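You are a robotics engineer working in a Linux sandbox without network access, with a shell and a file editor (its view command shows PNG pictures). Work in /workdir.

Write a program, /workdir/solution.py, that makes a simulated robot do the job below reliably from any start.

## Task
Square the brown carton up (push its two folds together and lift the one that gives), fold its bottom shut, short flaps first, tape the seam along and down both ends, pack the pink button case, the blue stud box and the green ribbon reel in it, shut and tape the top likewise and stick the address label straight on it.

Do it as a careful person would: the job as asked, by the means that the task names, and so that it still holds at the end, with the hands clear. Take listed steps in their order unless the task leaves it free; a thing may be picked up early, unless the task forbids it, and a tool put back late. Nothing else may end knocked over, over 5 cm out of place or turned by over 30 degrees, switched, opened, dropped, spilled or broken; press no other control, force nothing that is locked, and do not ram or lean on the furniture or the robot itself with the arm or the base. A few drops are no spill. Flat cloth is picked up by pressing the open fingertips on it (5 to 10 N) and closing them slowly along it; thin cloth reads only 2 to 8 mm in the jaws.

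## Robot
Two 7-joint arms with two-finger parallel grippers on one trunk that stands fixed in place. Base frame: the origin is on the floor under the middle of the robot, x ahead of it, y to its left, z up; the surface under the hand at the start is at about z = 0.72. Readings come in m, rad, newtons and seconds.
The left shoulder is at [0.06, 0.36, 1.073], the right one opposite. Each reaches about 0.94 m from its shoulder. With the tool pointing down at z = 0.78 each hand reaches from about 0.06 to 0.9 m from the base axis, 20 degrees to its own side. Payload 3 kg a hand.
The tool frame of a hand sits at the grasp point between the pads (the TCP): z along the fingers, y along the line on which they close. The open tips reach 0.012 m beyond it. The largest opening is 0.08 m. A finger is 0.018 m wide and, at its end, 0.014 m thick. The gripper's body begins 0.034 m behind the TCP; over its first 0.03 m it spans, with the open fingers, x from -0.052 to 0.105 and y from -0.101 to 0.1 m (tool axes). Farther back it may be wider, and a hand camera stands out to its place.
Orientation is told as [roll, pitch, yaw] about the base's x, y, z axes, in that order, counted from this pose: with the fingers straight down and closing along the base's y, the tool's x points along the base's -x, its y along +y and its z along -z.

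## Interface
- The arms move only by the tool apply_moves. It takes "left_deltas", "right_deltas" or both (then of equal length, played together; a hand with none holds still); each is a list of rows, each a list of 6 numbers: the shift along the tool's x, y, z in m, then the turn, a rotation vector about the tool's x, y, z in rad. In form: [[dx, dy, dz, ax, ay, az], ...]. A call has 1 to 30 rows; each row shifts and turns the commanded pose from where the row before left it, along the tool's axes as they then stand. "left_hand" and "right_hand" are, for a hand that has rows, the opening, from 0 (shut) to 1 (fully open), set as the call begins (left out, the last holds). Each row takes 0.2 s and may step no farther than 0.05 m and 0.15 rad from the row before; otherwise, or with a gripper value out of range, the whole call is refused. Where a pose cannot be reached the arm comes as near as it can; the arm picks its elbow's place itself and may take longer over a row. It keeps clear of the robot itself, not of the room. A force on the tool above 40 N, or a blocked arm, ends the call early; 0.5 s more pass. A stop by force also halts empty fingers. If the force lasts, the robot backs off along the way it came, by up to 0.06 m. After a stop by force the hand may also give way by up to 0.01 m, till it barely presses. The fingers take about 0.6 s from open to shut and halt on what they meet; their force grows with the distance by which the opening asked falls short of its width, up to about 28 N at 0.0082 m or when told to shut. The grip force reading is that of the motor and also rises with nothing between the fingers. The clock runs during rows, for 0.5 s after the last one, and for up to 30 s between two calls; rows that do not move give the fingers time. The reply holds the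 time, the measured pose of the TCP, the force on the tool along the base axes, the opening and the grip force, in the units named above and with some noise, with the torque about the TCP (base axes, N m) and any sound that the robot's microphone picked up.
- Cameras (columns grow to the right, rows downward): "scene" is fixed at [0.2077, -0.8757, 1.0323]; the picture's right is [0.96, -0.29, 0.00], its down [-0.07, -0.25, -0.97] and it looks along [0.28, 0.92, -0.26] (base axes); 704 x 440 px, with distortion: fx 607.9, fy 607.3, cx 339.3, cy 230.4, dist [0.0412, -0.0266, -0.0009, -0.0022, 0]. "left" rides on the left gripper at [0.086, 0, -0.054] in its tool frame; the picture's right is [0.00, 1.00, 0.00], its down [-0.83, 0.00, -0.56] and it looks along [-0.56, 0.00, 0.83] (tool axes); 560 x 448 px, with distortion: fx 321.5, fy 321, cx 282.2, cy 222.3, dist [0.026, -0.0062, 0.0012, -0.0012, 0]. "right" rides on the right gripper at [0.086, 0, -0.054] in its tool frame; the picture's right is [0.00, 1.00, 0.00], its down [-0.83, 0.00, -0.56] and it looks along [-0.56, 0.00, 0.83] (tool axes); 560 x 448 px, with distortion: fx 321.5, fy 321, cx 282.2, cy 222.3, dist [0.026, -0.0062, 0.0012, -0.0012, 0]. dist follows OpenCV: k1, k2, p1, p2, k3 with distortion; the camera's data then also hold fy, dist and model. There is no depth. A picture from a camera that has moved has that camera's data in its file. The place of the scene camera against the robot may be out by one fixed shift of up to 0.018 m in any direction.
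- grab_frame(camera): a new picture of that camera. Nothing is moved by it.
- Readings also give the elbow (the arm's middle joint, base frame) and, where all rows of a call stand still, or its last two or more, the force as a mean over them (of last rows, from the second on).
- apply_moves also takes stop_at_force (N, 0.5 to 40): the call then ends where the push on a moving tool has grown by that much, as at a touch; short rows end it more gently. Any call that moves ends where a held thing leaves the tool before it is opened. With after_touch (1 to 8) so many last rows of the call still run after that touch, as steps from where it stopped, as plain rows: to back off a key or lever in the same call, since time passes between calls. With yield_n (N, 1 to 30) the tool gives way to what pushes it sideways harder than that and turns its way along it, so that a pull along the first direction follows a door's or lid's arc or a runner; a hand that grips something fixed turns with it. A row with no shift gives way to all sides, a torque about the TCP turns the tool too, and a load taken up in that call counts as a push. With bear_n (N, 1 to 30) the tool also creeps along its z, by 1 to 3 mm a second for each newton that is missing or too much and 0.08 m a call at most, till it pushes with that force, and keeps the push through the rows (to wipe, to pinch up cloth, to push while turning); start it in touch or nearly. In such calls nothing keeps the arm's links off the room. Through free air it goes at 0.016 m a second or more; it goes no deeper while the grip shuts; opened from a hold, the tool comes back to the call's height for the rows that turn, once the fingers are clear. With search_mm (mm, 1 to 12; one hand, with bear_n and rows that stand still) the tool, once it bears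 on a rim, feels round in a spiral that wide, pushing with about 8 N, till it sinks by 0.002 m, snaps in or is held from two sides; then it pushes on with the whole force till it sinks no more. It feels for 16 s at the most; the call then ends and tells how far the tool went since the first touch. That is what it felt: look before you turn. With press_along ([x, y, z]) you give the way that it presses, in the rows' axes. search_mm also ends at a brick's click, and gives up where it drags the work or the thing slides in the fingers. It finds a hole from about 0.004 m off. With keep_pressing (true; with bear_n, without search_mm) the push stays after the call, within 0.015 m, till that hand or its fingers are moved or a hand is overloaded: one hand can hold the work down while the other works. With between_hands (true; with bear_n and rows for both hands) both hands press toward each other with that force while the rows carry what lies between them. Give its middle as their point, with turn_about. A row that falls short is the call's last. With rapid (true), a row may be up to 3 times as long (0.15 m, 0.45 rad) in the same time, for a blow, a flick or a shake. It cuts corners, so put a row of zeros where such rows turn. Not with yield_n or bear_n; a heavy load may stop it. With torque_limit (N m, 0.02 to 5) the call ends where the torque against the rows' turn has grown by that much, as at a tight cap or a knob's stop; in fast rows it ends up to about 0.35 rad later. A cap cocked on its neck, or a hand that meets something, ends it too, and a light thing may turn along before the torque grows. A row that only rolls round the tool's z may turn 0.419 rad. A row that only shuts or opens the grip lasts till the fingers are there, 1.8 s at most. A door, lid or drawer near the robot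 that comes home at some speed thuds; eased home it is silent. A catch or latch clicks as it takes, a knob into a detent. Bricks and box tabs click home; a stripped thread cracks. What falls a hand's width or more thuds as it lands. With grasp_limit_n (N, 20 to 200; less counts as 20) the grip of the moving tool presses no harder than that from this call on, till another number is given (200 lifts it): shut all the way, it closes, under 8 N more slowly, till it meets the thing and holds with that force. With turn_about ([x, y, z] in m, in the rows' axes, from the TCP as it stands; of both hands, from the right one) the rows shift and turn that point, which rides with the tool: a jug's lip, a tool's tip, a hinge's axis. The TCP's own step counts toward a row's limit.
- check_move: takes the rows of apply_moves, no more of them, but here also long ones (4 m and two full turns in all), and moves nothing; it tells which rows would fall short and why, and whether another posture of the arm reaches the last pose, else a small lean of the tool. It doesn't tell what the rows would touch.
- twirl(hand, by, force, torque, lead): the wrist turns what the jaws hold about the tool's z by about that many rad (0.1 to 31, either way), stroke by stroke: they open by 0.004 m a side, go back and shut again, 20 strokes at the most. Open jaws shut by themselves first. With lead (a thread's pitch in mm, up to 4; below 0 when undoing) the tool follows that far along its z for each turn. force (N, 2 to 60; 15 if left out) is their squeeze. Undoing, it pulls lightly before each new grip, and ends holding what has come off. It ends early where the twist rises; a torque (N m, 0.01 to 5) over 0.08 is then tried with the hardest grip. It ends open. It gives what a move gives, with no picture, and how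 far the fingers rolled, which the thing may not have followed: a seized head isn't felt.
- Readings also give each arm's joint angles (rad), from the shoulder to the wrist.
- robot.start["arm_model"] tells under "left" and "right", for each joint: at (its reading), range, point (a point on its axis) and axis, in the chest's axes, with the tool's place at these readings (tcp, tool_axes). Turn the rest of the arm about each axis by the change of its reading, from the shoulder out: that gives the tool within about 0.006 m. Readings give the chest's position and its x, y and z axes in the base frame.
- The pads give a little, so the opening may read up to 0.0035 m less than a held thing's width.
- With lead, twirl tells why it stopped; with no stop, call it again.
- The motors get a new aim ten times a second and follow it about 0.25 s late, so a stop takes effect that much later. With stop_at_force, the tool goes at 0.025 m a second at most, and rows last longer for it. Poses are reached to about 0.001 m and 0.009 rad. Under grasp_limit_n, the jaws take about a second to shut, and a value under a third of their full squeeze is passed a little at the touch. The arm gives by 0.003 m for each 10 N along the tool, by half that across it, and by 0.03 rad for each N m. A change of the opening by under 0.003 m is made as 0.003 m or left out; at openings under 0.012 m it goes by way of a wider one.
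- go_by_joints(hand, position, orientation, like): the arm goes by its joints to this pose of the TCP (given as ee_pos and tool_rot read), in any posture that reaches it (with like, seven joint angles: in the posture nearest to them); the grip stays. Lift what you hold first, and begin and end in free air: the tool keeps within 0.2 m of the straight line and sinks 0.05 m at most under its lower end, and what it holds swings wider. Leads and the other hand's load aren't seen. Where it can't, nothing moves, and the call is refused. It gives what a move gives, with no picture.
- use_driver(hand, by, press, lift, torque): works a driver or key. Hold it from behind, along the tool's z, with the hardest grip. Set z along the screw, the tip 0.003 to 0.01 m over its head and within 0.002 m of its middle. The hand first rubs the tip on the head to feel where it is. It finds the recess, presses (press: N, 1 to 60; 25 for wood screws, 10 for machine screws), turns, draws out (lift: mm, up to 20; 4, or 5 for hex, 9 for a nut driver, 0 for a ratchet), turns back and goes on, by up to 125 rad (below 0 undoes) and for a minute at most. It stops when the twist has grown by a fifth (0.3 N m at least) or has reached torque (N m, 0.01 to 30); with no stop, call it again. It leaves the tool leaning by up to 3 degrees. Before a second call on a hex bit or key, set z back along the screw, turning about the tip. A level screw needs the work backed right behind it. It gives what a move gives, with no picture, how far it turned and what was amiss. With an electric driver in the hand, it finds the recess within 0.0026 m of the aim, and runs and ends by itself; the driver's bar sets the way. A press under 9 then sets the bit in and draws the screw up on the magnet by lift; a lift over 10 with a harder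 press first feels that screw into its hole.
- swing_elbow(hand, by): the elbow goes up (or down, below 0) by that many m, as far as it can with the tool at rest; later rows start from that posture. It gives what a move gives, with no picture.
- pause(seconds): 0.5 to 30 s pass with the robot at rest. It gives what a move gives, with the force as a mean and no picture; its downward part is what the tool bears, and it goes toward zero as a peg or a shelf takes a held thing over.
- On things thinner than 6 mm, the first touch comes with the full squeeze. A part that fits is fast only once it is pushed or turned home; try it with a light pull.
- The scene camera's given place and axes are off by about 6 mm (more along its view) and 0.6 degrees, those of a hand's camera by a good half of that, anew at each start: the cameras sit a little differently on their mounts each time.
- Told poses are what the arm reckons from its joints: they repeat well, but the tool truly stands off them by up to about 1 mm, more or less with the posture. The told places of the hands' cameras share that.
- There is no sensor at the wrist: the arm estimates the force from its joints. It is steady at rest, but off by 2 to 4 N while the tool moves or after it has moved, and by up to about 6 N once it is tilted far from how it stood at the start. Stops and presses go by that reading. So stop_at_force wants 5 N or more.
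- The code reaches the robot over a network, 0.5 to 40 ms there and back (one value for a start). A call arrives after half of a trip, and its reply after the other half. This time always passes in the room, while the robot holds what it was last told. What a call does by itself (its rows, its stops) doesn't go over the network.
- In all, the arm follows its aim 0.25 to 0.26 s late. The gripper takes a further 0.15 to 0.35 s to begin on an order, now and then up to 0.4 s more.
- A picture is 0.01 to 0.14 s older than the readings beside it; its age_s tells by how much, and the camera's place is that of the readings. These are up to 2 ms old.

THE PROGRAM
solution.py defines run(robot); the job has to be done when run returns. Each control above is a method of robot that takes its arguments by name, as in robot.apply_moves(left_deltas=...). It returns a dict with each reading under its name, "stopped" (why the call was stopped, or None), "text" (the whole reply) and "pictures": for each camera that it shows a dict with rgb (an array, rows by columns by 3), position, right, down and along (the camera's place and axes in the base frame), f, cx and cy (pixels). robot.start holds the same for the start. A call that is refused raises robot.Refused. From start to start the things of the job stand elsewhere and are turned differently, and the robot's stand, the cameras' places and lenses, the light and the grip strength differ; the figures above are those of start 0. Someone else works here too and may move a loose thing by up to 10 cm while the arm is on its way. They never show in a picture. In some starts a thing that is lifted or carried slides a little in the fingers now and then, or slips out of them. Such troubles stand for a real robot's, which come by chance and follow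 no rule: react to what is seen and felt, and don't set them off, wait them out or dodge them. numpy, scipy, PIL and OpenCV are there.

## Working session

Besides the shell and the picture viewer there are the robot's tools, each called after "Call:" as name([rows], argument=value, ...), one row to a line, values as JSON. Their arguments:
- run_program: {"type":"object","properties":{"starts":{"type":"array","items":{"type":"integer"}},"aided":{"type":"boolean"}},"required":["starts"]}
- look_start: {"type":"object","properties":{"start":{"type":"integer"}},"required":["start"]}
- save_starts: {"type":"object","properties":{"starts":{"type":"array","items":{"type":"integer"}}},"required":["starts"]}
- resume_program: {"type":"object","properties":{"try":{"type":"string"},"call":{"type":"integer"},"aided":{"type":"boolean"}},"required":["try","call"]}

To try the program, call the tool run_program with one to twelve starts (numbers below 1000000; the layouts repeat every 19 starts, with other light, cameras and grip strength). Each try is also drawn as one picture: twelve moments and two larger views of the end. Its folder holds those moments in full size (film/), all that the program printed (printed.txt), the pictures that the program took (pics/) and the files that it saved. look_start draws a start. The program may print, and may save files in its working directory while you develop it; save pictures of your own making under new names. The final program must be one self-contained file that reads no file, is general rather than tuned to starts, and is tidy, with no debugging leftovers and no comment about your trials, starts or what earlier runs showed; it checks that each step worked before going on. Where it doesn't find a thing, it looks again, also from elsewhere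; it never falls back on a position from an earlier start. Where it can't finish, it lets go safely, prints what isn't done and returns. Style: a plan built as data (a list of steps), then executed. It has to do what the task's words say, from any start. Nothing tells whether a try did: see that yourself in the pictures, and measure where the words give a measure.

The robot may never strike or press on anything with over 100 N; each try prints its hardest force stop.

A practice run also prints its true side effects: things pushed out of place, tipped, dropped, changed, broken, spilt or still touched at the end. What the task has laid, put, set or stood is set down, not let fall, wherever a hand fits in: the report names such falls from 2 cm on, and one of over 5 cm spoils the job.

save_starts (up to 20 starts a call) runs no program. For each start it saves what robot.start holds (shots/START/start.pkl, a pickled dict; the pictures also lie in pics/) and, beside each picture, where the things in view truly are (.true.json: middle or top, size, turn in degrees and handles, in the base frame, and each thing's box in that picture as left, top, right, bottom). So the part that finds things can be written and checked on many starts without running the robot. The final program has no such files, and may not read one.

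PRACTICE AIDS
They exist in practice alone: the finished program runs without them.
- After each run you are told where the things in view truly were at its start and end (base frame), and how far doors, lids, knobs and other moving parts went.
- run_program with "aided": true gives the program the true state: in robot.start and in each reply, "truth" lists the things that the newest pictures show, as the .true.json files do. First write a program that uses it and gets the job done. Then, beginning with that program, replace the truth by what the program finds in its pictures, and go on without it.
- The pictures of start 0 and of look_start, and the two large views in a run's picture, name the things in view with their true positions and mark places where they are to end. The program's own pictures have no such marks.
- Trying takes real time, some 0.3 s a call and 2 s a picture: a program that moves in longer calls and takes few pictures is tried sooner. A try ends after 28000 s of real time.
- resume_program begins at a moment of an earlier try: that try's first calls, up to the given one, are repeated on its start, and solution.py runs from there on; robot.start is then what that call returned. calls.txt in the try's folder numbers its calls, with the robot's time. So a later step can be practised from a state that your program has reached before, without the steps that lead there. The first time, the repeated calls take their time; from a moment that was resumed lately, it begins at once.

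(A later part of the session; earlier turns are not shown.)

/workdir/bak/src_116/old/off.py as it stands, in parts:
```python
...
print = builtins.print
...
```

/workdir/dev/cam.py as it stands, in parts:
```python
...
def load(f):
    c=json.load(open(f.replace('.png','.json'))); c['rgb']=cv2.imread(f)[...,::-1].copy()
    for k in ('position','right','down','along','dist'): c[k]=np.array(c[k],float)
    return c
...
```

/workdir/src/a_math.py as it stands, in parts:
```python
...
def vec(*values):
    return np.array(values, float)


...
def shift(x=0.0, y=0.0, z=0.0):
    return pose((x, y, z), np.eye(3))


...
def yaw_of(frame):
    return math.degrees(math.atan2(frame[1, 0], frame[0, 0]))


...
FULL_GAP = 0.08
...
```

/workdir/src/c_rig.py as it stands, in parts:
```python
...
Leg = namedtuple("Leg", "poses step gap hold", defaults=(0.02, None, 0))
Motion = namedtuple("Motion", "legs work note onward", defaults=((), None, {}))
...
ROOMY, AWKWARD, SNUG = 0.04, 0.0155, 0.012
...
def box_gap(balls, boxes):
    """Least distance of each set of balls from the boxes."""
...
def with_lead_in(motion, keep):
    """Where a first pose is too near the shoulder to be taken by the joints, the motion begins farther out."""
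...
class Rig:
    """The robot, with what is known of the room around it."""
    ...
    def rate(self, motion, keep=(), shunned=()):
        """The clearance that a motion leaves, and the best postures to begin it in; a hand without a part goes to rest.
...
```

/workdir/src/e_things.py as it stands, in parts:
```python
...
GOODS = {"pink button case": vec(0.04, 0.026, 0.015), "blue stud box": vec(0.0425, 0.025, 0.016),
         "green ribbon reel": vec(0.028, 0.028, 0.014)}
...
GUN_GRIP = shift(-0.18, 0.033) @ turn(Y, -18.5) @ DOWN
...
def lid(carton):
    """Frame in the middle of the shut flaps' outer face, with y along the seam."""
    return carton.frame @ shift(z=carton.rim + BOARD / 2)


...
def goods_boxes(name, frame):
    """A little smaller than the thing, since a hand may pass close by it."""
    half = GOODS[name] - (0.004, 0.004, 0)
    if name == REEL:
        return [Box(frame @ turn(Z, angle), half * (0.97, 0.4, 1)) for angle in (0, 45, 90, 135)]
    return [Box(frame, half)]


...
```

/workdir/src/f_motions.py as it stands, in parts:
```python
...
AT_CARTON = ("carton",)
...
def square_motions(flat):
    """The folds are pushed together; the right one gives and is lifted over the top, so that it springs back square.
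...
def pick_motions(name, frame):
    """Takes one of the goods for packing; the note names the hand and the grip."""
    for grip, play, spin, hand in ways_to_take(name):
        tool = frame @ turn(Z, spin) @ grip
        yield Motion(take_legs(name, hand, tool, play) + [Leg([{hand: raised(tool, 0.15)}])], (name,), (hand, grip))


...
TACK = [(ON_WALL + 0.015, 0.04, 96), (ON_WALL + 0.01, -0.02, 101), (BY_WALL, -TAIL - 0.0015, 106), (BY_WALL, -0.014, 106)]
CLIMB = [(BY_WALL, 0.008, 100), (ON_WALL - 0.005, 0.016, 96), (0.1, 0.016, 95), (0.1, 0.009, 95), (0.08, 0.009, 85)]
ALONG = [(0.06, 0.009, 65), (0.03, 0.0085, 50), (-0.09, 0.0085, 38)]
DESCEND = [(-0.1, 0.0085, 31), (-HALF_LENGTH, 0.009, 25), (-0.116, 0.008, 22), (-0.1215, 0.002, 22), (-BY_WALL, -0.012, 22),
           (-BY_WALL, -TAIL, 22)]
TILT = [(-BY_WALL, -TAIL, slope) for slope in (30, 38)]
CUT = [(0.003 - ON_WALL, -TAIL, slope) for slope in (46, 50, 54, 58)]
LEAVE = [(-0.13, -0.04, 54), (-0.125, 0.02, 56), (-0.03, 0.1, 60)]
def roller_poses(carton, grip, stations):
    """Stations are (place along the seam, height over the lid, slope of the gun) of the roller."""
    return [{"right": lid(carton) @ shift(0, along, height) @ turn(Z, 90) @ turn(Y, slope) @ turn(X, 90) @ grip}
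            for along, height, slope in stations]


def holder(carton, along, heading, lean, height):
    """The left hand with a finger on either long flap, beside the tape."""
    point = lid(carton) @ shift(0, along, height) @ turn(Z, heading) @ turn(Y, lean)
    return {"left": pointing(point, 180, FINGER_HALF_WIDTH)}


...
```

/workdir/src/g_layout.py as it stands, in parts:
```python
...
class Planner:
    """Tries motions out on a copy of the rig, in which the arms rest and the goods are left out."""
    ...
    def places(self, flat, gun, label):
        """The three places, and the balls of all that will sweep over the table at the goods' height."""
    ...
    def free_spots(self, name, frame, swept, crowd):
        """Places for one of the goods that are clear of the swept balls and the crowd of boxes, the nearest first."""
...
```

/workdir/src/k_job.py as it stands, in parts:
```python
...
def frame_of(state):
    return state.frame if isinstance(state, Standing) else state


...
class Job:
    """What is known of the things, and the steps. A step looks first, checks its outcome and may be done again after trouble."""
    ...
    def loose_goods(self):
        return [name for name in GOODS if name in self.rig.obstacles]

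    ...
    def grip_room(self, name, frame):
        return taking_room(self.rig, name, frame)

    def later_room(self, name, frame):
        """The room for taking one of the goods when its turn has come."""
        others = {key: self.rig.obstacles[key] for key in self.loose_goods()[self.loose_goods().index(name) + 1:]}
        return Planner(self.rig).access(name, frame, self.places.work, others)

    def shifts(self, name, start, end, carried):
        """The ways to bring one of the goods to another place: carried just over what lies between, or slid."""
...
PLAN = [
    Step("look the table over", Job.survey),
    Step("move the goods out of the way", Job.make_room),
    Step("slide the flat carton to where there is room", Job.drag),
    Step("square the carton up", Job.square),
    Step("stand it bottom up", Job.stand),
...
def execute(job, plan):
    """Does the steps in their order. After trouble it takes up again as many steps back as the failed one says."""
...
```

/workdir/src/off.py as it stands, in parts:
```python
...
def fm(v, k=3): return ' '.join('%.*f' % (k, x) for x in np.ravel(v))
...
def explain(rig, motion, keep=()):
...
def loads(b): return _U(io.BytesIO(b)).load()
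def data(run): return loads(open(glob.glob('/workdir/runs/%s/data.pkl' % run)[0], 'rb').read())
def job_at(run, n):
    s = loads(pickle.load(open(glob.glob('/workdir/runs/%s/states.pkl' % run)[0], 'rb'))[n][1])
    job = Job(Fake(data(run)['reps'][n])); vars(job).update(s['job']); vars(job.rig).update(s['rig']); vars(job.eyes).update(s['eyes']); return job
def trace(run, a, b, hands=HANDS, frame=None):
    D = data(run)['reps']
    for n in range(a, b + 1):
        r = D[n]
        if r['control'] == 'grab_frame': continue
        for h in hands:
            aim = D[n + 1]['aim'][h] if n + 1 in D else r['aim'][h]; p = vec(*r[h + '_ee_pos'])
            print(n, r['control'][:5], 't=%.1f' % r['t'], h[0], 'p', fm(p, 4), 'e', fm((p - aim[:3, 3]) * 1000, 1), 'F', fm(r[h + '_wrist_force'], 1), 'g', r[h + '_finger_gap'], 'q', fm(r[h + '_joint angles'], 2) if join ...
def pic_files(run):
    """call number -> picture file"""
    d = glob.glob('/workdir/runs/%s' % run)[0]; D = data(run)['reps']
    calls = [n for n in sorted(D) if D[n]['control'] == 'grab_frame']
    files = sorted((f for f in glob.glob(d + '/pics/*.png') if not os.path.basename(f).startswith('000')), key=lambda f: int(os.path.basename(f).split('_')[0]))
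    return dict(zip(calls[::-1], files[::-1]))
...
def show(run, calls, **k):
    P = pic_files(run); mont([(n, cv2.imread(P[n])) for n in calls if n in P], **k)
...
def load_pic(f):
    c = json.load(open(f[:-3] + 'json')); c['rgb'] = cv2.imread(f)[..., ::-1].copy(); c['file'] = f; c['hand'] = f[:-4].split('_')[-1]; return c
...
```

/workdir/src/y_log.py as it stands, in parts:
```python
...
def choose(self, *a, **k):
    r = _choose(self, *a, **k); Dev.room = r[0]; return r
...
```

```bash
cd /workdir; cat > /tmp/rp.py <<'E'
exec(open('/workdir/src/off.py').read())
class Done(BaseException): pass
class Replay:
    class Refused(Exception): pass
    def __init__(s, run, st, last):
        s.start = pickle.load(open('/workdir/shots/%d/start.pkl' % st, 'rb')); s.D = data(run)['reps']; s.P = pic_files(run); s.n = 0; s.last = last
    def __getattr__(s, control):
        def f(**a):
            s.n += 1; r = dict(s.D[s.n])
            if control == 'go_by_joints' and (s.n > s.last - 12 or np.abs(vec(*a['position']) - r[a['hand'] + '_ee_pos']).max() > 0.01): print(s.n, a['hand'], fm(a['like'], 2), '|', fm(r[a['hand'] + '_joint angles'], 2), flush=True)
            assert r['control'] == control, (s.n, control)
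            if s.n >= s.last: raise Done
            r['text'] = ''; r['heard'] = ''
            if control == 'grab_frame': r['pictures'] = {a['camera']: load_pic(s.P[s.n])}
            return r
        return f
robot = Replay('116_start92', 92, 177); job = Job(robot)
_tr = Rig.travel
def travel(s, hand, route):
    if robot.n > 165: print('route', hand, [fm(q, 2) for q in route])
    _tr(s, hand, route)
Rig.travel = travel
try: execute(job, PLAN)
except Done: pass
E
(OMP_NUM_THREADS=1 timeout 500 python3 /tmp/rp.py > /tmp/rp.out 2>&1 &) ; cat > /tmp/a.py <<'E'
exec(open('/workdir/src/off.py').read())
for run in ('116_start87', '116_start94'):
    S = pickle.load(open('/workdir/runs/%s/states.pkl' % run, 'rb')); print(run, {n: loads(b)['index'] for n, (t, b) in S.items()})
    for n in sorted(S)[1:4]:
        job = job_at(run, n); print(n, {k.split()[0]: fm(job.where[k][:2, 3]) + ' %.0f swept %.0f' % (yaw_of(job.where[k]), 1000 * box_gap(job.swept, goods_boxes(k, job.where[k]))) for k in GOODS})
    job.where['flat carton'] = job.places.flat; m = next(square_motions(job.places.flat)); print(explain(job.rig, with_lead_in(m, ())))
E
python3 /tmp/a.py 2>&1 | cut -c1-260
```

```text
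116_start87 {0: 0, 38: 1, 48: 2, 69: 3}
38 {'pink': '0.484 0.017 -8 swept -21', 'blue': '0.471 0.094 -8 swept 10', 'green': '0.655 -0.007 3 swept 33'}
48 {'pink': '0.484 0.017 -8 swept -21', 'blue': '0.443 0.095 -8 swept 18', 'green': '0.655 -0.007 3 swept 33'}
69 {'pink': '0.484 0.017 -8 swept -21', 'blue': '0.443 0.095 -8 swept 18', 'green': '0.655 -0.007 3 swept 33'}
-20 l:pink button case b58 @20%; 18 l:blue stud box b53 @37%
116_start94 {0: 0, 37: 1, 100: 2, 123: 3}
37 {'pink': '0.363 -0.000 -76 swept -15', 'blue': '0.450 0.061 -97 swept 16', 'green': '0.545 -0.101 8 swept -0'}
100 {'pink': '0.587 -0.421 14 swept 22', 'blue': '0.420 0.032 -98 swept -6', 'green': '0.605 -0.113 10 swept 44'}
123 {'pink': '0.587 -0.421 14 swept 22', 'blue': '0.420 0.032 -98 swept -6', 'green': '0.605 -0.113 10 swept 44'}
-5 l:blue stud box b59 @25%; 8 arms @23%
```

```bash
cd /workdir; cat > /tmp/a.py <<'E'
exec(open('/workdir/src/off.py').read())
def dbg(job, name):
    rig = job.rig; start = job.where[name]; t = time.process_time(); gr = job.grip_room(name, start); carried = gr > 0.006
    print(name, 'grip_room %.0f later %.0f' % (1000 * gr, 1000 * job.later_room(name, start)), explain(rig, rig.choose(pick_motions(name, start), enough=SNUG)[2]))
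    crowd = [box for key in (*job.loose_goods(), "carton") if key != name for box in rig.obstacles[key]]
    allspots = list(Planner(rig).free_spots(name, start, job.swept, crowd)); print(' spots', len(allspots), sorted({fm(s[:2, 3], 2) for s in allspots}))
    spots = [s for s in allspots if any(job.shifts(name, start, s, carried))]; print(' with a way', len(spots))
    for s in spots[:12]:
        r, _, m = rig.choose(job.shifts(name, start, s, carried), enough=SNUG); print('  ', fm(s[:2, 3]), '%.0f' % yaw_of(s), 'later %.0f' % (1000 * job.later_room(name, s)), 'move %.0f' % (1000 * r), explain(rig, m) if r < 0.007 else '')
    print(' %.0fs' % (time.process_time() - t))
job = job_at('116_start87', 38); print({k: fm(frame_of(v)[:2, 3]) for k, v in job.where.items()}); dbg(job, 'pink button case')
job = job_at('116_start87', 48); dbg(job, 'pink button case'); dbg(job, 'blue stud box')
job = job_at('116_start94', 100); dbg(job, 'blue stud box')
E
python3 /tmp/a.py 2>&1 | cut -c1-420; cat /tmp/rp.out
```

```text
{'label': '0.697 0.121', 'tape gun': '0.705 -0.504', 'flat carton': '0.489 -0.144', 'pink button case': '0.484 0.017', 'blue stud box': '0.471 0.094', 'green ribbon reel': '0.655 -0.007'}
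pink button case grip_room 10 later -23 9 l:carton b58 @58%; 11 l:blue stud box b56 @52%
 spots 79 ['0.41 -0.45', '0.41 -0.73', '0.42 -0.58', '0.44 -0.45', '0.44 -0.73', '0.45 -0.58', '0.57 0.08', '0.59 -0.57', '0.59 0.11', '0.59 0.14', '0.60 0.06', '0.62 -0.57', '0.62 0.09', '0.62 0.12', '0.66 -0.22', '0.66 -0.25', '0.66 -0.28', '0.66 -0.31', '0.66 -0.34', '0.66 -0.37', '0.68 -0.09', '0.68 -0.16', '0.68 -0.19', '0.68 -0.40', '0.69 -0.12', '0.69 -0.22', '0.69 -0.25', '0.69 -0.28', '0.69 -0.31', '0.69 -0.
 with a way 71
   0.574 0.077 -8 later 16 move 5 4 l:blue stud box b59 @37%; 16 l:carton b56 @37%
   0.604 0.062 -38 later 7 move 2 2 l:blue stud box b59 @29%; 7 l:feeder b41 @77%
   0.589 0.107 22 later 7 move 5 4 l:blue stud box b59 @29%; 16 l:carton b56 @29%
   0.589 0.107 52 later 10 move 5 4 l:blue stud box b59 @32%; 15 l:feeder b35 @77%
   0.589 0.107 82 later -2 move -2 -1 l:feeder b35 @77%; 0 l:blue stud box b59 @25%
   0.619 0.092 82 later -3 move 1 0 l:feeder b56 @81%; 2 l:blue stud box b59 @26%
   0.589 0.137 -38 later 8 move 5 4 l:blue stud box b59 @29%; 16 l:carton b56 @29%
   0.589 0.137 -68 later 15 move 4 4 l:blue stud box b59 @32%; 6 l:feeder b41 @77%
   0.589 0.137 82 later -15 move -13 -13 l:feeder b41 @77%; 6 l:carton b58 @28%
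   0.619 0.122 82 later -3 move -13 -13 l:feeder b35 @78%; 4 l:blue stud box b59 @26%
   0.679 -0.088 -68 later 9 move 5 4 l:blue stud box b59 @32%; 16 l:carton b56 @32%
   0.694 -0.118 -68 later -9 move 5 4 l:blue stud box b59 @30%; 5 l:leaflet b41 @78%
 8s
pink button case grip_room 10 later -23 9 l:carton b58 @58%; 21 l:green ribbon reel b53 @58%
 spots 83 ['0.41 -0.45', '0.41 -0.73', '0.42 -0.58', '0.44 -0.45', '0.44 -0.73', '0.45 -0.58', '0.56 0.09', '0.59 -0.57', '0.59 0.08', '0.59 0.11', '0.59 0.14', '0.62 -0.57', '0.62 0.08', '0.62 0.11', '0.62 0.14', '0.66 -0.22', '0.66 -0.25', '0.66 -0.28', '0.66 -0.31', '0.66 -0.34', '0.66 -0.37', '0.68 -0.09', '0.68 -0.16', '0.68 -0.19', '0.68 -0.40', '0.69 -0.12', '0.69 -0.22', '0.69 -0.25', '0.69 -0.28', '0.69 -0.3
 with a way 75
   0.559 0.092 -8 later 16 move 3 2 l:blue stud box b58 @37%; 16 l:carton b56 @37%
   0.559 0.092 22 later 14 move 3 2 l:blue stud box b58 @37%; 16 l:carton b56 @37%
   0.589 0.077 -8 later 10 move 3 2 l:blue stud box b58 @32%; 16 l:carton b56 @32%
   0.589 0.077 22 later 12 move 3 2 l:blue stud box b58 @40%; 16 l:carton b56 @40%
   0.589 0.077 -38 later 13 move 3 2 l:blue stud box b58 @32%; 12 l:feeder b41 @77%
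   0.589 0.107 22 later 7 move 3 2 l:blue stud box b58 @29%; 16 l:carton b56 @29%
   0.589 0.107 52 later 10 move 3 2 l:blue stud box b58 @32%; 16 l:carton b56 @32%
   0.589 0.107 82 later -2 move -2 -1 l:feeder b35 @75%; -1 l:blue stud box b58 @30%
   0.619 0.077 82 later -3 move 3 2 l:blue stud box b58 @30%; 11 l:feeder b56 @69%
   0.589 0.137 -38 later 8 move 3 2 l:blue stud box b58 @29%; 16 l:carton b56 @29%
   0.589 0.137 -68 later 15 move 3 2 l:blue stud box b58 @32%; 6 l:feeder b41 @77%
   0.589 0.137 82 later -15 move -13 -13 l:feeder b41 @77%; 6 l:carton b58 @28%
 8s
blue stud box grip_room 30 later 38 38 l:pink button case b56 @58%; 56 l:table b54 @58%
 spots 49 ['0.40 0.12', '0.41 -0.45', '0.43 -0.58', '0.44 -0.45', '0.44 0.09', '0.58 0.09', '0.59 -0.57', '0.59 0.12', '0.61 0.09', '0.61 0.15', '0.62 0.12', '0.67 -0.21', '0.67 -0.24', '0.67 -0.27', '0.67 -0.30', '0.67 -0.33', '0.67 -0.36', '0.67 -0.39', '0.68 -0.07', '0.68 -0.10', '0.68 -0.15', '0.68 -0.18', '0.70 -0.21', '0.70 -0.24', '0.70 -0.27', '0.70 -0.30', '0.70 -0.33', '0.70 -0.36', '0.70 -0.39']
 with a way 49
   0.443 0.095 -8 later 38 move 39 
   0.398 0.125 82 later 12 move 20 
   0.578 0.095 22 later 16 move 15 
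   0.578 0.095 52 later 20 move 14 
   0.593 0.125 -68 later 9 move 8 
   0.593 0.125 82 later -13 move -11 -11 l:feeder b35 @75%; 15 l:pink button case b56 @42%
   0.608 0.095 -8 later -3 move 17 
   0.608 0.095 52 later -3 move 14 
   0.608 0.095 -68 later -13 move -11 -11 l:feeder b59 @65%; 26 l:pink button case b56 @44%
   0.608 0.095 82 later 5 move 8 
   0.608 0.155 -8 later -3 move 27 
   0.623 0.125 82 later -3 move -13 -13 l:feeder b57 @69%; 17 l:pink button case b56 @39%
 6s
blue stud box grip_room 14 later -6 13 l:carton b53 @58%; 17 l:feeder b35 @52%
 spots 130 ['0.30 -0.66', '0.31 -0.69', '0.31 -0.72', '0.33 -0.49', '0.33 -0.52', '0.33 -0.64', '0.34 -0.67', '0.34 -0.70', '0.45 0.06', '0.51 -0.64', '0.55 -0.04', '0.58 -0.04', '0.58 -0.49', '0.60 -0.21', '0.61 -0.49', '0.64 -0.49', '0.64 -0.52', '0.64 -0.64', '0.64 -0.67', '0.64 -0.70', '0.66 -0.55', '0.66 -0.58', '0.66 -0.61', '0.67 -0.49', '0.67 -0.52', '0.67 -0.64', '0.67 -0.67', '0.67 -0.70', '0.67 0.03', '0.6
 with a way 117
   0.450 0.062 -68 later -3 move -13 -12 l:feeder b41 @40%; 63 l:table b35 @40%
   0.555 -0.043 -8 later -13 move -11 -11 l:feeder b57 @76%; -1 l:leaflet b53 @81%
   0.585 -0.043 -8 later -14 move -15 -15 l:feeder b59 @76%; 32 l:green ribbon reel b57 @81%
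   0.675 0.032 -98 later -12 move -11 -10 l:feeder b59 @76%; -3 l:leaflet b42 @81%
   0.675 0.032 -68 later -14 move -15 -14 l:feeder b57 @76%; 41 l:leaflet b47 @81%
   0.675 0.062 -98 later -13 move -11 -11 l:feeder b41 @78%; 13 l:leaflet b53 @81%
   0.675 0.062 -68 later -13 move -14 -14 l:feeder b57 @76%; 49 l:wall b46 @68%
   0.690 0.092 -158 later -3 move -6 -6 l:feeder b35 @26%; 14 l:leaflet b35 @81%
   0.690 0.092 -8 later -3 move -13 -12 l:feeder b41 @26%; 30 l:wall b46 @81%
   0.705 0.032 -98 later -12 move -13 -12 l:feeder b41 @26%; 8 l:wall b41 @81%
   0.705 0.032 -68 later -12 move -13 -12 l:feeder b41 @26%; 28 l:wall b41 @81%
   0.705 0.032 -128 later 11 move -13 -12 l:feeder b41 @26%; 10 l:wall b46 @81%
 9s
```

```bash
cd /workdir; cat /tmp/rp.out; cat > /tmp/a.py <<'E'
exec(open('/workdir/src/off.py').read())
def dbg(job, name):
    rig = job.rig; start = job.where[name]; t = time.process_time(); gr = job.grip_room(name, start); carried = gr > 0.006
    crowd = [box for key in (*job.loose_goods(), "carton") if key != name for box in rig.obstacles[key]]
    allspots = list(Planner(rig).free_spots(name, start, job.swept, crowd))
    spots = [s for s in allspots if any(job.shifts(name, start, s, carried))]; print(' with a way', len(spots))
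    for k, s in enumerate(spots):
        l = job.later_room(name, s)
        if l < 0.005: continue
        r, _, m = rig.choose(job.shifts(name, start, s, carried), enough=SNUG); print('  ', k, fm(s[:2, 3]), '%.0f' % yaw_of(s), 'later %.0f' % (1000 * l), 'move %.0f' % (1000 * r), explain(rig, m) if r < 0.007 else '')
    print(' %.0fs' % (time.process_time() - t))
job = job_at('116_start94', 100); print({k: fm(frame_of(v)[:2, 3]) for k, v in job.where.items()});  dbg(job, 'blue stud box')
E
python3 /tmp/a.py 2>&1 | cut -c1-220; cat /tmp/rp.out
```

```text
route right ['0.40 -0.09 0.29 1.43 1.81 2.43 1.02', '-0.40 1.07 1.36 1.51 0.14 1.81 1.43']
168 right 0.75 0.32 -0.31 1.41 1.49 2.43 0.86 | 0.75 0.32 -0.32 1.41 1.48 2.43 0.86
169 right 0.40 -0.09 0.29 1.43 1.81 2.43 1.02 | 0.56 -0.08 0.15 1.43 1.79 2.42 1.02
170 right 0.08 0.49 0.76 1.47 0.96 2.11 1.22 | 0.09 0.49 0.74 1.47 0.97 2.12 1.22
171 right -0.40 1.07 1.36 1.51 0.14 1.81 1.43 | -0.38 1.02 1.31 1.51 0.18 1.82 1.39
route left ['0.14 -1.10 -0.13 0.85 0.04 2.30 -1.90', '1.66 0.08 -0.34 2.07 -0.63 1.01 1.21', '1.76 0.49 -0.70 1.81 -0.23 0.90 1.61']
172 left 0.22 -0.67 -0.20 1.44 0.38 1.93 -1.89 | 0.28 -0.68 -0.21 1.44 0.35 1.93 -1.87
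173 left 0.14 -1.10 -0.13 0.85 0.04 2.30 -1.90 | -0.52 -0.65 -1.24 0.70 1.22 2.65 -2.43
174 left 0.03 -0.47 -1.01 1.04 0.76 2.24 -1.52 | -0.02 -0.43 -1.04 1.03 0.81 2.28 -1.54
175 left 0.57 -0.29 -0.79 1.39 0.30 1.83 -0.61 | 0.54 -0.28 -0.77 1.39 0.31 1.84 -0.62
176 left 1.11 -0.10 -0.57 1.73 -0.17 1.42 0.30 | 1.06 -0.10 -0.52 1.73 -0.16 1.42 0.29
177 left 1.66 0.08 -0.34 2.07 -0.63 1.01 1.21 | 1.41 -0.07 -0.46 1.83 -0.28 1.28 0.95
{'label': '0.538 0.063', 'tape gun': '0.596 -0.588', 'flat carton': '0.376 -0.202', 'pink button case': '0.587 -0.421', 'blue stud box': '0.420 0.032', 'green ribbon reel': '0.605 -0.113'}
 with a way 117
   11 0.705 0.032 -128 later 11 move -13 -12 l:feeder b41 @26%; 10 l:wall b46 @81%
   17 0.705 0.062 -128 later 9 move -10 -10 l:feeder b41 @78%; -2 l:leaflet b42 @81%
   23 0.330 -0.493 -128 later 11 move 5 4 r:feeder b35 @24%; 5 r:gun b57 @82% [r m0.10 s0.2]
   29 0.645 -0.523 -38 later 10 move -11 -10 r:leaflet b35 @73%; -6 r:feeder b35 @22%
   30 0.675 -0.523 -98 later 5 move 4 4 r:gun b59 @84%; 4 r:feeder b35 @20%
   31 0.675 -0.523 -68 later 5 move -2 -1 r:leaflet b35 @70%; 4 r:feeder b35 @20%
   33 0.675 -0.523 -38 later 10 move -12 -11 r:leaflet b35 @74%; -6 r:feeder b35 @20%
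   34 0.675 -0.523 -158 later 15 move -6 -5 r:gun b53 @84%; 4 r:feeder b35 @21%
   35 0.675 -0.523 -8 later 9 move -13 -12 r:feeder b41 @20%; 2 r:stand b13 @0%
   39 0.690 -0.553 -68 later 14 move -3 -3 r:leaflet b35 @66%; 8 r:wall b42 @86%
   40 0.690 -0.553 -38 later 7 move -13 -12 r:feeder b41 @20%; -2 r:leaflet b46 @84%
   41 0.690 -0.553 -158 later 15 move -6 -5 r:gun b54 @86%; 4 r:feeder b35 @20%
   45 0.690 -0.583 -98 later 5 move -4 -3 r:clutter b46 @86%; 4 r:feeder b35 @20%
   46 0.690 -0.583 -68 later 9 move 6 6 r:leaflet b35 @64%; 8 r:wall b42 @86%
   47 0.690 -0.583 -128 later 7 move -12 -12 r:clutter b52 @82%; 4 r:feeder b35 @20%
   48 0.690 -0.583 -38 later 7 move -6 -6 r:feeder b35 @20%; 0 r:leaflet b35 @70%
   50 0.690 -0.583 -8 later 15 move -13 -12 r:feeder b41 @20%; 2 r:stand b13 @0%
   51 0.330 -0.643 -158 later 18 move 5 4 r:feeder b35 @20%; 14 r:gun b59 @84% [r m0.03 s0.3]
   55 0.660 -0.613 -128 later 12 move -13 -12 r:feeder b41 @20%; 7 r:gun b35 @84%
   56 0.690 -0.613 -98 later 5 move -11 -11 r:clutter b46 @82%; -6 r:feeder b35 @21%
   57 0.690 -0.613 -68 later 9 move -8 -7 r:leaflet b35 @61%; 0 r:clutter b41 @72%
   58 0.690 -0.613 -128 later 14 move -6 -6 r:feeder b35 @20%; -3 r:clutter b54 @84%
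   59 0.690 -0.613 -38 later 7 move -13 -12 r:feeder b41 @21%; -8 r:clutter b42 @82%
   61 0.690 -0.613 -8 later 15 move -13 -12 r:feeder b41 @20%; 10 r:gun b56 @68%
   62 0.300 -0.658 -98 later 14 move 14 
   63 0.345 -0.673 -98 later 19 move 14 
   64 0.345 -0.673 -68 later 13 move 7 
   67 0.675 -0.643 -98 later 5 move -13 -12 r:feeder b41 @18%; 2 r:stand b13 @0%
   69 0.675 -0.643 -128 later 15 move -13 -12 r:feeder b41 @18%; 2 r:stand b13 @0%
   70 0.675 -0.643 -38 later 12 move 5 4 r:feeder b35 @19%; 11 r:wall b53 @86%
   71 0.675 -0.643 -158 later 7 move -13 -12 r:clutter b55 @86%; 3 r:gun b59 @84%
   73 0.315 -0.688 -98 later 26 move 14 
   74 0.315 -0.688 -68 later 17 move 14 
   75 0.315 -0.688 -128 later 32 move 14 
   76 0.315 -0.688 -38 later 12 move 14 
   77 0.315 -0.688 -158 later 12 move 5 4 r:feeder b35 @19%; 38 r:carton b53 @19% [r m0.03 s0.3]
   78 0.315 -0.688 -8 later 23 move 12 
   79 0.705 -0.643 -98 later 8 move -6 -5 r:clutter b41 @82%; 4 r:feeder b35 @19%
   80 0.705 -0.643 -68 later 7 move -7 -6 r:leaflet b35 @60%; 0 r:wall b42 @86%
   81 0.705 -0.643 -128 later 11 move -6 -6 r:feeder b35 @18%; -1 r:clutter b54 @83%
   82 0.705 -0.643 -38 later 7 move -13 -12 r:feeder b41 @19%; 0 r:leaflet b41 @68%
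   85 0.345 -0.703 -98 later 14 move 14 
   86 0.345 -0.703 -68 later 15 move 14 
   87 0.345 -0.703 -38 later 15 move 8 
   90 0.675 -0.673 -128 later 13 move -13 -12 r:feeder b41 @18%; 10 r:gun b35 @85%
   91 0.675 -0.673 -38 later 12 move 5 4 r:feeder b35 @18%; 11 r:wall b53 @87%
   92 0.675 -0.673 -158 later 7 move -13 -12 r:feeder b41 @16%; 3 r:leaflet b54 @66%
   94 0.315 -0.718 -98 later 26 move 14 
   95 0.315 -0.718 -68 later 16 move 14 
   96 0.315 -0.718 -128 later 32 move 14 
   97 0.315 -0.718 -38 later 22 move 14 
   98 0.315 -0.718 -158 later 15 move 5 4 r:feeder b35 @18%; 38 r:carton b53 @18% [r m0.04 s0.3]
   99 0.315 -0.718 -8 later 35 move 13 
   100 0.705 -0.673 -98 later 7 move -5 -4 r:clutter b46 @85%; 4 r:feeder b35 @18%
   101 0.705 -0.673 -68 later 7 move 1 0 r:wall b42 @86%; 1 r:leaflet b35 @60%
   102 0.705 -0.673 -128 later 11 move -6 -6 r:feeder b35 @18%; -1 r:clutter b46 @85%
   103 0.705 -0.673 -38 later 5 move -9 -9 r:leaflet b35 @62%; -8 r:wall b53 @86%
   108 0.675 -0.703 -128 later 18 move -13 -12 r:feeder b41 @18%; 4 r:clutter b42 @85%
   109 0.675 -0.703 -38 later 12 move 5 4 r:feeder b35 @18%; 11 r:wall b53 @87%
   112 0.705 -0.703 -68 later 7 move 1 0 r:wall b42 @87%; 4 r:feeder b35 @18%
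   113 0.705 -0.703 -128 later 11 move -6 -6 r:feeder b35 @18%; -1 r:clutter b46 @85%
 38s
route right ['0.40 -0.09 0.29 1.43 1.81 2.43 1.02', '-0.40 1.07 1.36 1.51 0.14 1.81 1.43']
168 right 0.75 0.32 -0.31 1.41 1.49 2.43 0.86 | 0.75 0.32 -0.32 1.41 1.48 2.43 0.86
169 right 0.40 -0.09 0.29 1.43 1.81 2.43 1.02 | 0.56 -0.08 0.15 1.43 1.79 2.42 1.02
170 right 0.08 0.49 0.76 1.47 0.96 2.11 1.22 | 0.09 0.49 0.74 1.47 0.97 2.12 1.22
171 right -0.40 1.07 1.36 1.51 0.14 1.81 1.43 | -0.38 1.02 1.31 1.51 0.18 1.82 1.39
route left ['0.14 -1.10 -0.13 0.85 0.04 2.30 -1.90', '1.66 0.08 -0.34 2.07 -0.63 1.01 1.21', '1.76 0.49 -0.70 1.81 -0.23 0.90 1.61']
172 left 0.22 -0.67 -0.20 1.44 0.38 1.93 -1.89 | 0.28 -0.68 -0.21 1.44 0.35 1.93 -1.87
173 left 0.14 -1.10 -0.13 0.85 0.04 2.30 -1.90 | -0.52 -0.65 -1.24 0.70 1.22 2.65 -2.43
174 left 0.03 -0.47 -1.01 1.04 0.76 2.24 -1.52 | -0.02 -0.43 -1.04 1.03 0.81 2.28 -1.54
175 left 0.57 -0.29 -0.79 1.39 0.30 1.83 -0.61 | 0.54 -0.28 -0.77 1.39 0.31 1.84 -0.62
176 left 1.11 -0.10 -0.57 1.73 -0.17 1.42 0.30 | 1.06 -0.10 -0.52 1.73 -0.16 1.42 0.29
177 left 1.66 0.08 -0.34 2.07 -0.63 1.01 1.21 | 1.41 -0.07 -0.46 1.83 -0.28 1.28 0.95
```

```bash
cd /workdir; cat > /tmp/a.py <<'E'
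exec(open('/workdir/src/off.py').read())
trace('116_start94', 56, 65, ('left',)); trace('116_start94', 78, 100, ('left',))
show('116_start94', [n for n in range(54, 101)], cols=4, scale=0.55)
E
python3 /tmp/a.py 2>&1 | cut -c1-150
```

```text
56 go_by t=118.7 l p 0.5864 0.2258 1.0612 e -0.3 -0.5 -1.0 F -0.6 0.6 0.1 g 0.08 q 
57 go_by t=120.4 l p 0.5417 -0.1048 0.8730 e -0.2 -0.6 -0.1 F 0.8 1.8 -1.2 g 0.08 q 
58 apply t=122.9 l p 0.5420 -0.1038 0.7788 e 0.1 0.4 0.7 F -1.4 0.1 1.5 g 0.0659 q 
60 apply t=124.8 l p 0.5421 -0.1040 0.7435 e 0.2 0.2 0.4 F -2.0 0.5 0.7 g 0.0659 q 
61 apply t=126.2 l p 0.5422 -0.1039 0.7434 e 0.3 0.3 0.3 F -2.0 0.4 0.4 g 0.0546 q 
62 pause t=127.7 l p 0.5422 -0.1039 0.7434 e 0.3 0.3 0.3 F -2.0 0.5 0.4 g 0.0546 q 
63 apply t=129.9 l p 0.6018 -0.1192 0.7626 e 0.0 0.0 0.0 F -1.7 -0.3 1.7 g 0.0 q 
64 apply t=130.8 l p 0.6017 -0.1191 0.7626 e -0.1 0.1 0.0 F -2.1 -0.2 0.7 g 0.014 q 
65 apply t=133.5 l p 0.5920 -0.1260 0.8705 e -1.0 0.3 0.1 F -2.0 0.5 -1.0 g 0.014 q 
79 go_by t=161.1 l p 0.5773 -0.1120 0.8797 e 0.2 0.0 -0.3 F 0.4 -0.1 -0.8 g 0.0796 q 
80 apply t=164.2 l p 0.5767 -0.1120 0.7725 e -0.4 0.0 0.5 F 1.5 1.4 0.6 g 0.0203 q 
82 apply t=166.8 l p 0.5777 -0.1126 0.7601 e 0.6 -0.6 4.1 F -1.0 2.8 8.9 g 0.0203 q 
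83 apply t=168.1 l p 0.5846 -0.1127 0.7603 e 0.0 0.0 0.0 F 0.4 1.0 0.6 g 0.0203 q 
84 apply t=170.4 l p 0.5921 -0.1140 0.7601 e -0.0 -2.0 4.1 F -3.0 2.0 6.3 g 0.0203 q 
85 apply t=171.7 l p 0.6084 -0.1125 0.7601 e 1.3 -0.5 4.1 F -3.7 1.6 7.6 g 0.0203 q 
86 apply t=173.7 l p 0.6078 -0.1125 0.8795 e 0.7 -0.5 -0.5 F 0.2 0.3 -1.8 g 0.0203 q 
87 go_by t=175.4 l p 0.6111 -0.1125 0.9158 e 0.1 -0.5 -0.2 F 0.1 1.6 0.0 g 0.0203 q 
88 apply t=177.3 l p 0.6112 -0.1124 0.9159 e 0.2 -0.4 -0.1 F 0.1 1.6 -0.1 g 0.0796 q 
90 go_by t=183.8 l p 0.5647 -0.0786 0.8830 e 0.2 0.3 0.6 F -1.5 1.0 -0.5 g 0.0796 q 
91 go_by t=186.0 l p 0.4538 0.0615 0.8867 e 0.2 0.1 0.0 F -2.8 0.2 -0.3 g 0.0796 q 
92 apply t=188.9 l p 0.4536 0.0616 0.7783 e 0.0 0.2 -0.4 F -0.4 -0.2 1.1 g 0.0199 q 
94 apply t=191.7 l p 0.4534 0.0609 0.7668 e -0.2 -0.5 4.1 F -2.1 1.7 11.6 g 0.0199 q 
95 apply t=194.6 l p 0.4230 0.0308 0.7668 e -0.6 -0.6 4.1 F -1.2 0.3 10.7 g 0.0199 q 
96 apply t=196.6 l p 0.4220 0.0316 0.8865 e -1.6 0.2 -0.2 F -1.1 -0.2 -0.7 g 0.0199 q 
97 go_by t=198.2 l p 0.4515 0.0647 0.8877 e -0.1 0.2 0.5 F -1.2 0.4 -0.6 g 0.0199 q 
98 go_by t=199.7 l p 0.4239 0.0313 0.9179 e -0.5 -0.5 -0.1 F 0.6 1.4 0.6 g 0.0199 q 
99 apply t=201.4 l p 0.4241 0.0322 0.9177 e -0.3 0.4 -0.3 F 0.9 1.6 0.5 g 0.08 q 
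```

View /tmp/m.png

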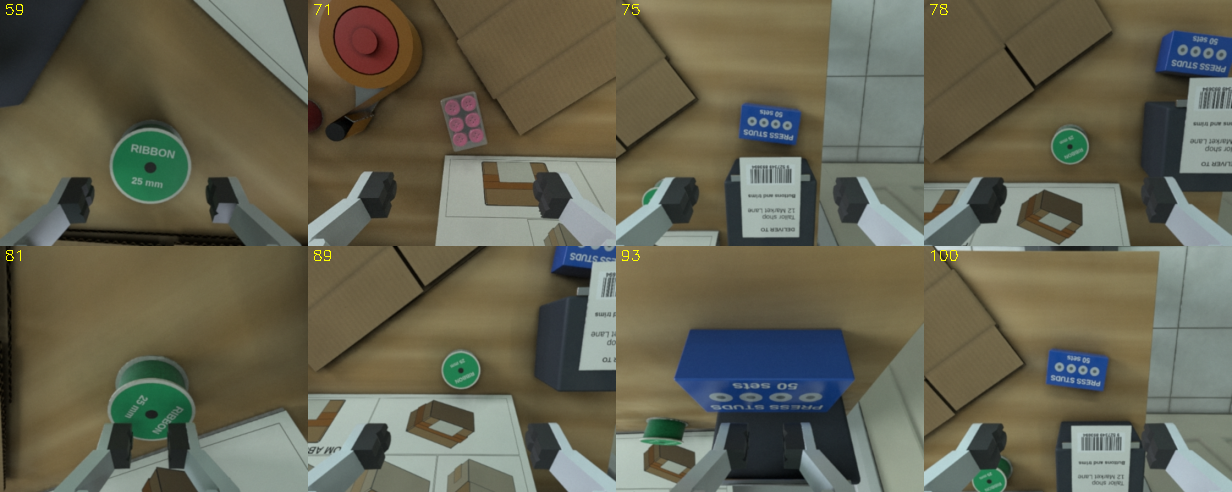

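```bash
cd /workdir; cat > /tmp/a.py <<'E'
exec(open('/workdir/src/off.py').read())
def variant(carton, grip, heading, lean, aside):
    onward = {"right": [each["right"] for each in roller_poses(carton, grip, ALONG + DESCEND + TILT + CUT + LEAVE)]}
    tack, climb = roller_poses(carton, grip, TACK), roller_poses(carton, grip, CLIMB)
    def hold(height): return {'left': shift(*lid(carton)[:3, 0] * aside) @ holder(carton, -0.05, heading, lean, height)['left']}
    return Motion([Leg([hold(0.08) | tack[0]]), Leg([hold(0.08), hold(0.01)], 0.015, FULL_GAP), Leg([hold(-0.005)], 0.005),
                      Leg(tack[1:-1], 0.012), Leg(tack[-1:], 0.008), Leg(climb[:-2], 0.006), Leg(climb[-2:], 0.004),
                      Leg([hold(0.03), {"left": shift(-0.02, 0.03) @ hold(0.08)["left"]}], 0.015)], AT_CARTON, None, onward)
V = [(225, 25, 0), (215, 20, 0), (215, 28, 0), (210, 35, 0), (225, 25, -.004), (215, 20, -.004), (215, 28, -.004), (210, 35, -.004), (215, 35, -.004), (220, 35, -.004), (225, 35, -.004), (220, 30, -.004)]
print(V)
runs = sys.argv[1:]
for run in runs:
    S = pickle.load(open('/workdir/runs/%s/states.pkl' % run, 'rb'))
    for idx in (8, 21):
        n = [n for n, (t, b) in sorted(S.items()) if loads(b)['index'] == idx][0]; job = job_at(run, n); c = job.where['carton']._replace(short=90, long=90)
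        print(run, idx, '%.0f' % yaw_of(c.frame), ' '.join('%3.0f' % (1000 * job.rig.rate(with_lead_in(variant(c, GUN_GRIP, *v), ()))[0]) for v in V), flush=True)
E
(OMP_NUM_THREADS=1 python3 /tmp/a.py 116_start83 116_start89 116_start81 116_start86 > /tmp/o1 &  OMP_NUM_THREADS=1 python3 /tmp/a.py 111_start66 111_start69 116_start92 116_start93 > /tmp/o2; wait); cat /tmp/o1; tail -n +2 /tmp/o2
```

```text
[(225, 25, 0), (215, 20, 0), (215, 28, 0), (210, 35, 0), (225, 25, -0.004), (215, 20, -0.004), (215, 28, -0.004), (210, 35, -0.004), (215, 35, -0.004), (220, 35, -0.004), (225, 35, -0.004), (220, 30, -0.004)]
116_start83 8 -32  -3   5   9  15  -2   5  11  23   9  -0  -9   6
116_start83 21 -32  -8  -4  10  33  -7  -2  13  33  33  26  20  11
116_start89 8 -32  -2   4  11  20  -2   6  12  23  14   5  -6   7
116_start89 21 -32  -6  -3  11  20  -4  -2  13  20  20  20  16  13
116_start81 8 -12  15  16  19  20  16  18  21  19  14   3   2   3
116_start81 21 -11  30  28  37  28  30  29  36  24  25  28  33  35
116_start86 8 -29  16  16  20  24  16  18  22  26  18  21  12  15
116_start86 21 -28  26  26  26  26  26  26  26  26  26  26  26  26
111_start66 8 -32  -5   6   8  25  -2   6  11  28  18   9  -1   4
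111_start66 21 -32 -10  -5   9  26  -8  -3  12  26  26  24  17   9
111_start69 8 -33  -2   4  11  20  -2   6  12  23  14   5  -5   8
111_start69 21 -33  -3  -1  14  23  -2   0  16  23  23  23  18  16
116_start92 8 -16  16  14  22  31   5  16  25  34  23  25   4  17
116_start92 21 -16  24  24  24  24  24  24  24  24  24  24  24  24
116_start93 8 -5  -6  16  -6  10  -8  14  -7   8  10   6   4  -1
116_start93 21 -6  27  27  32  28  26  29  32  24  27  29  27  31
```

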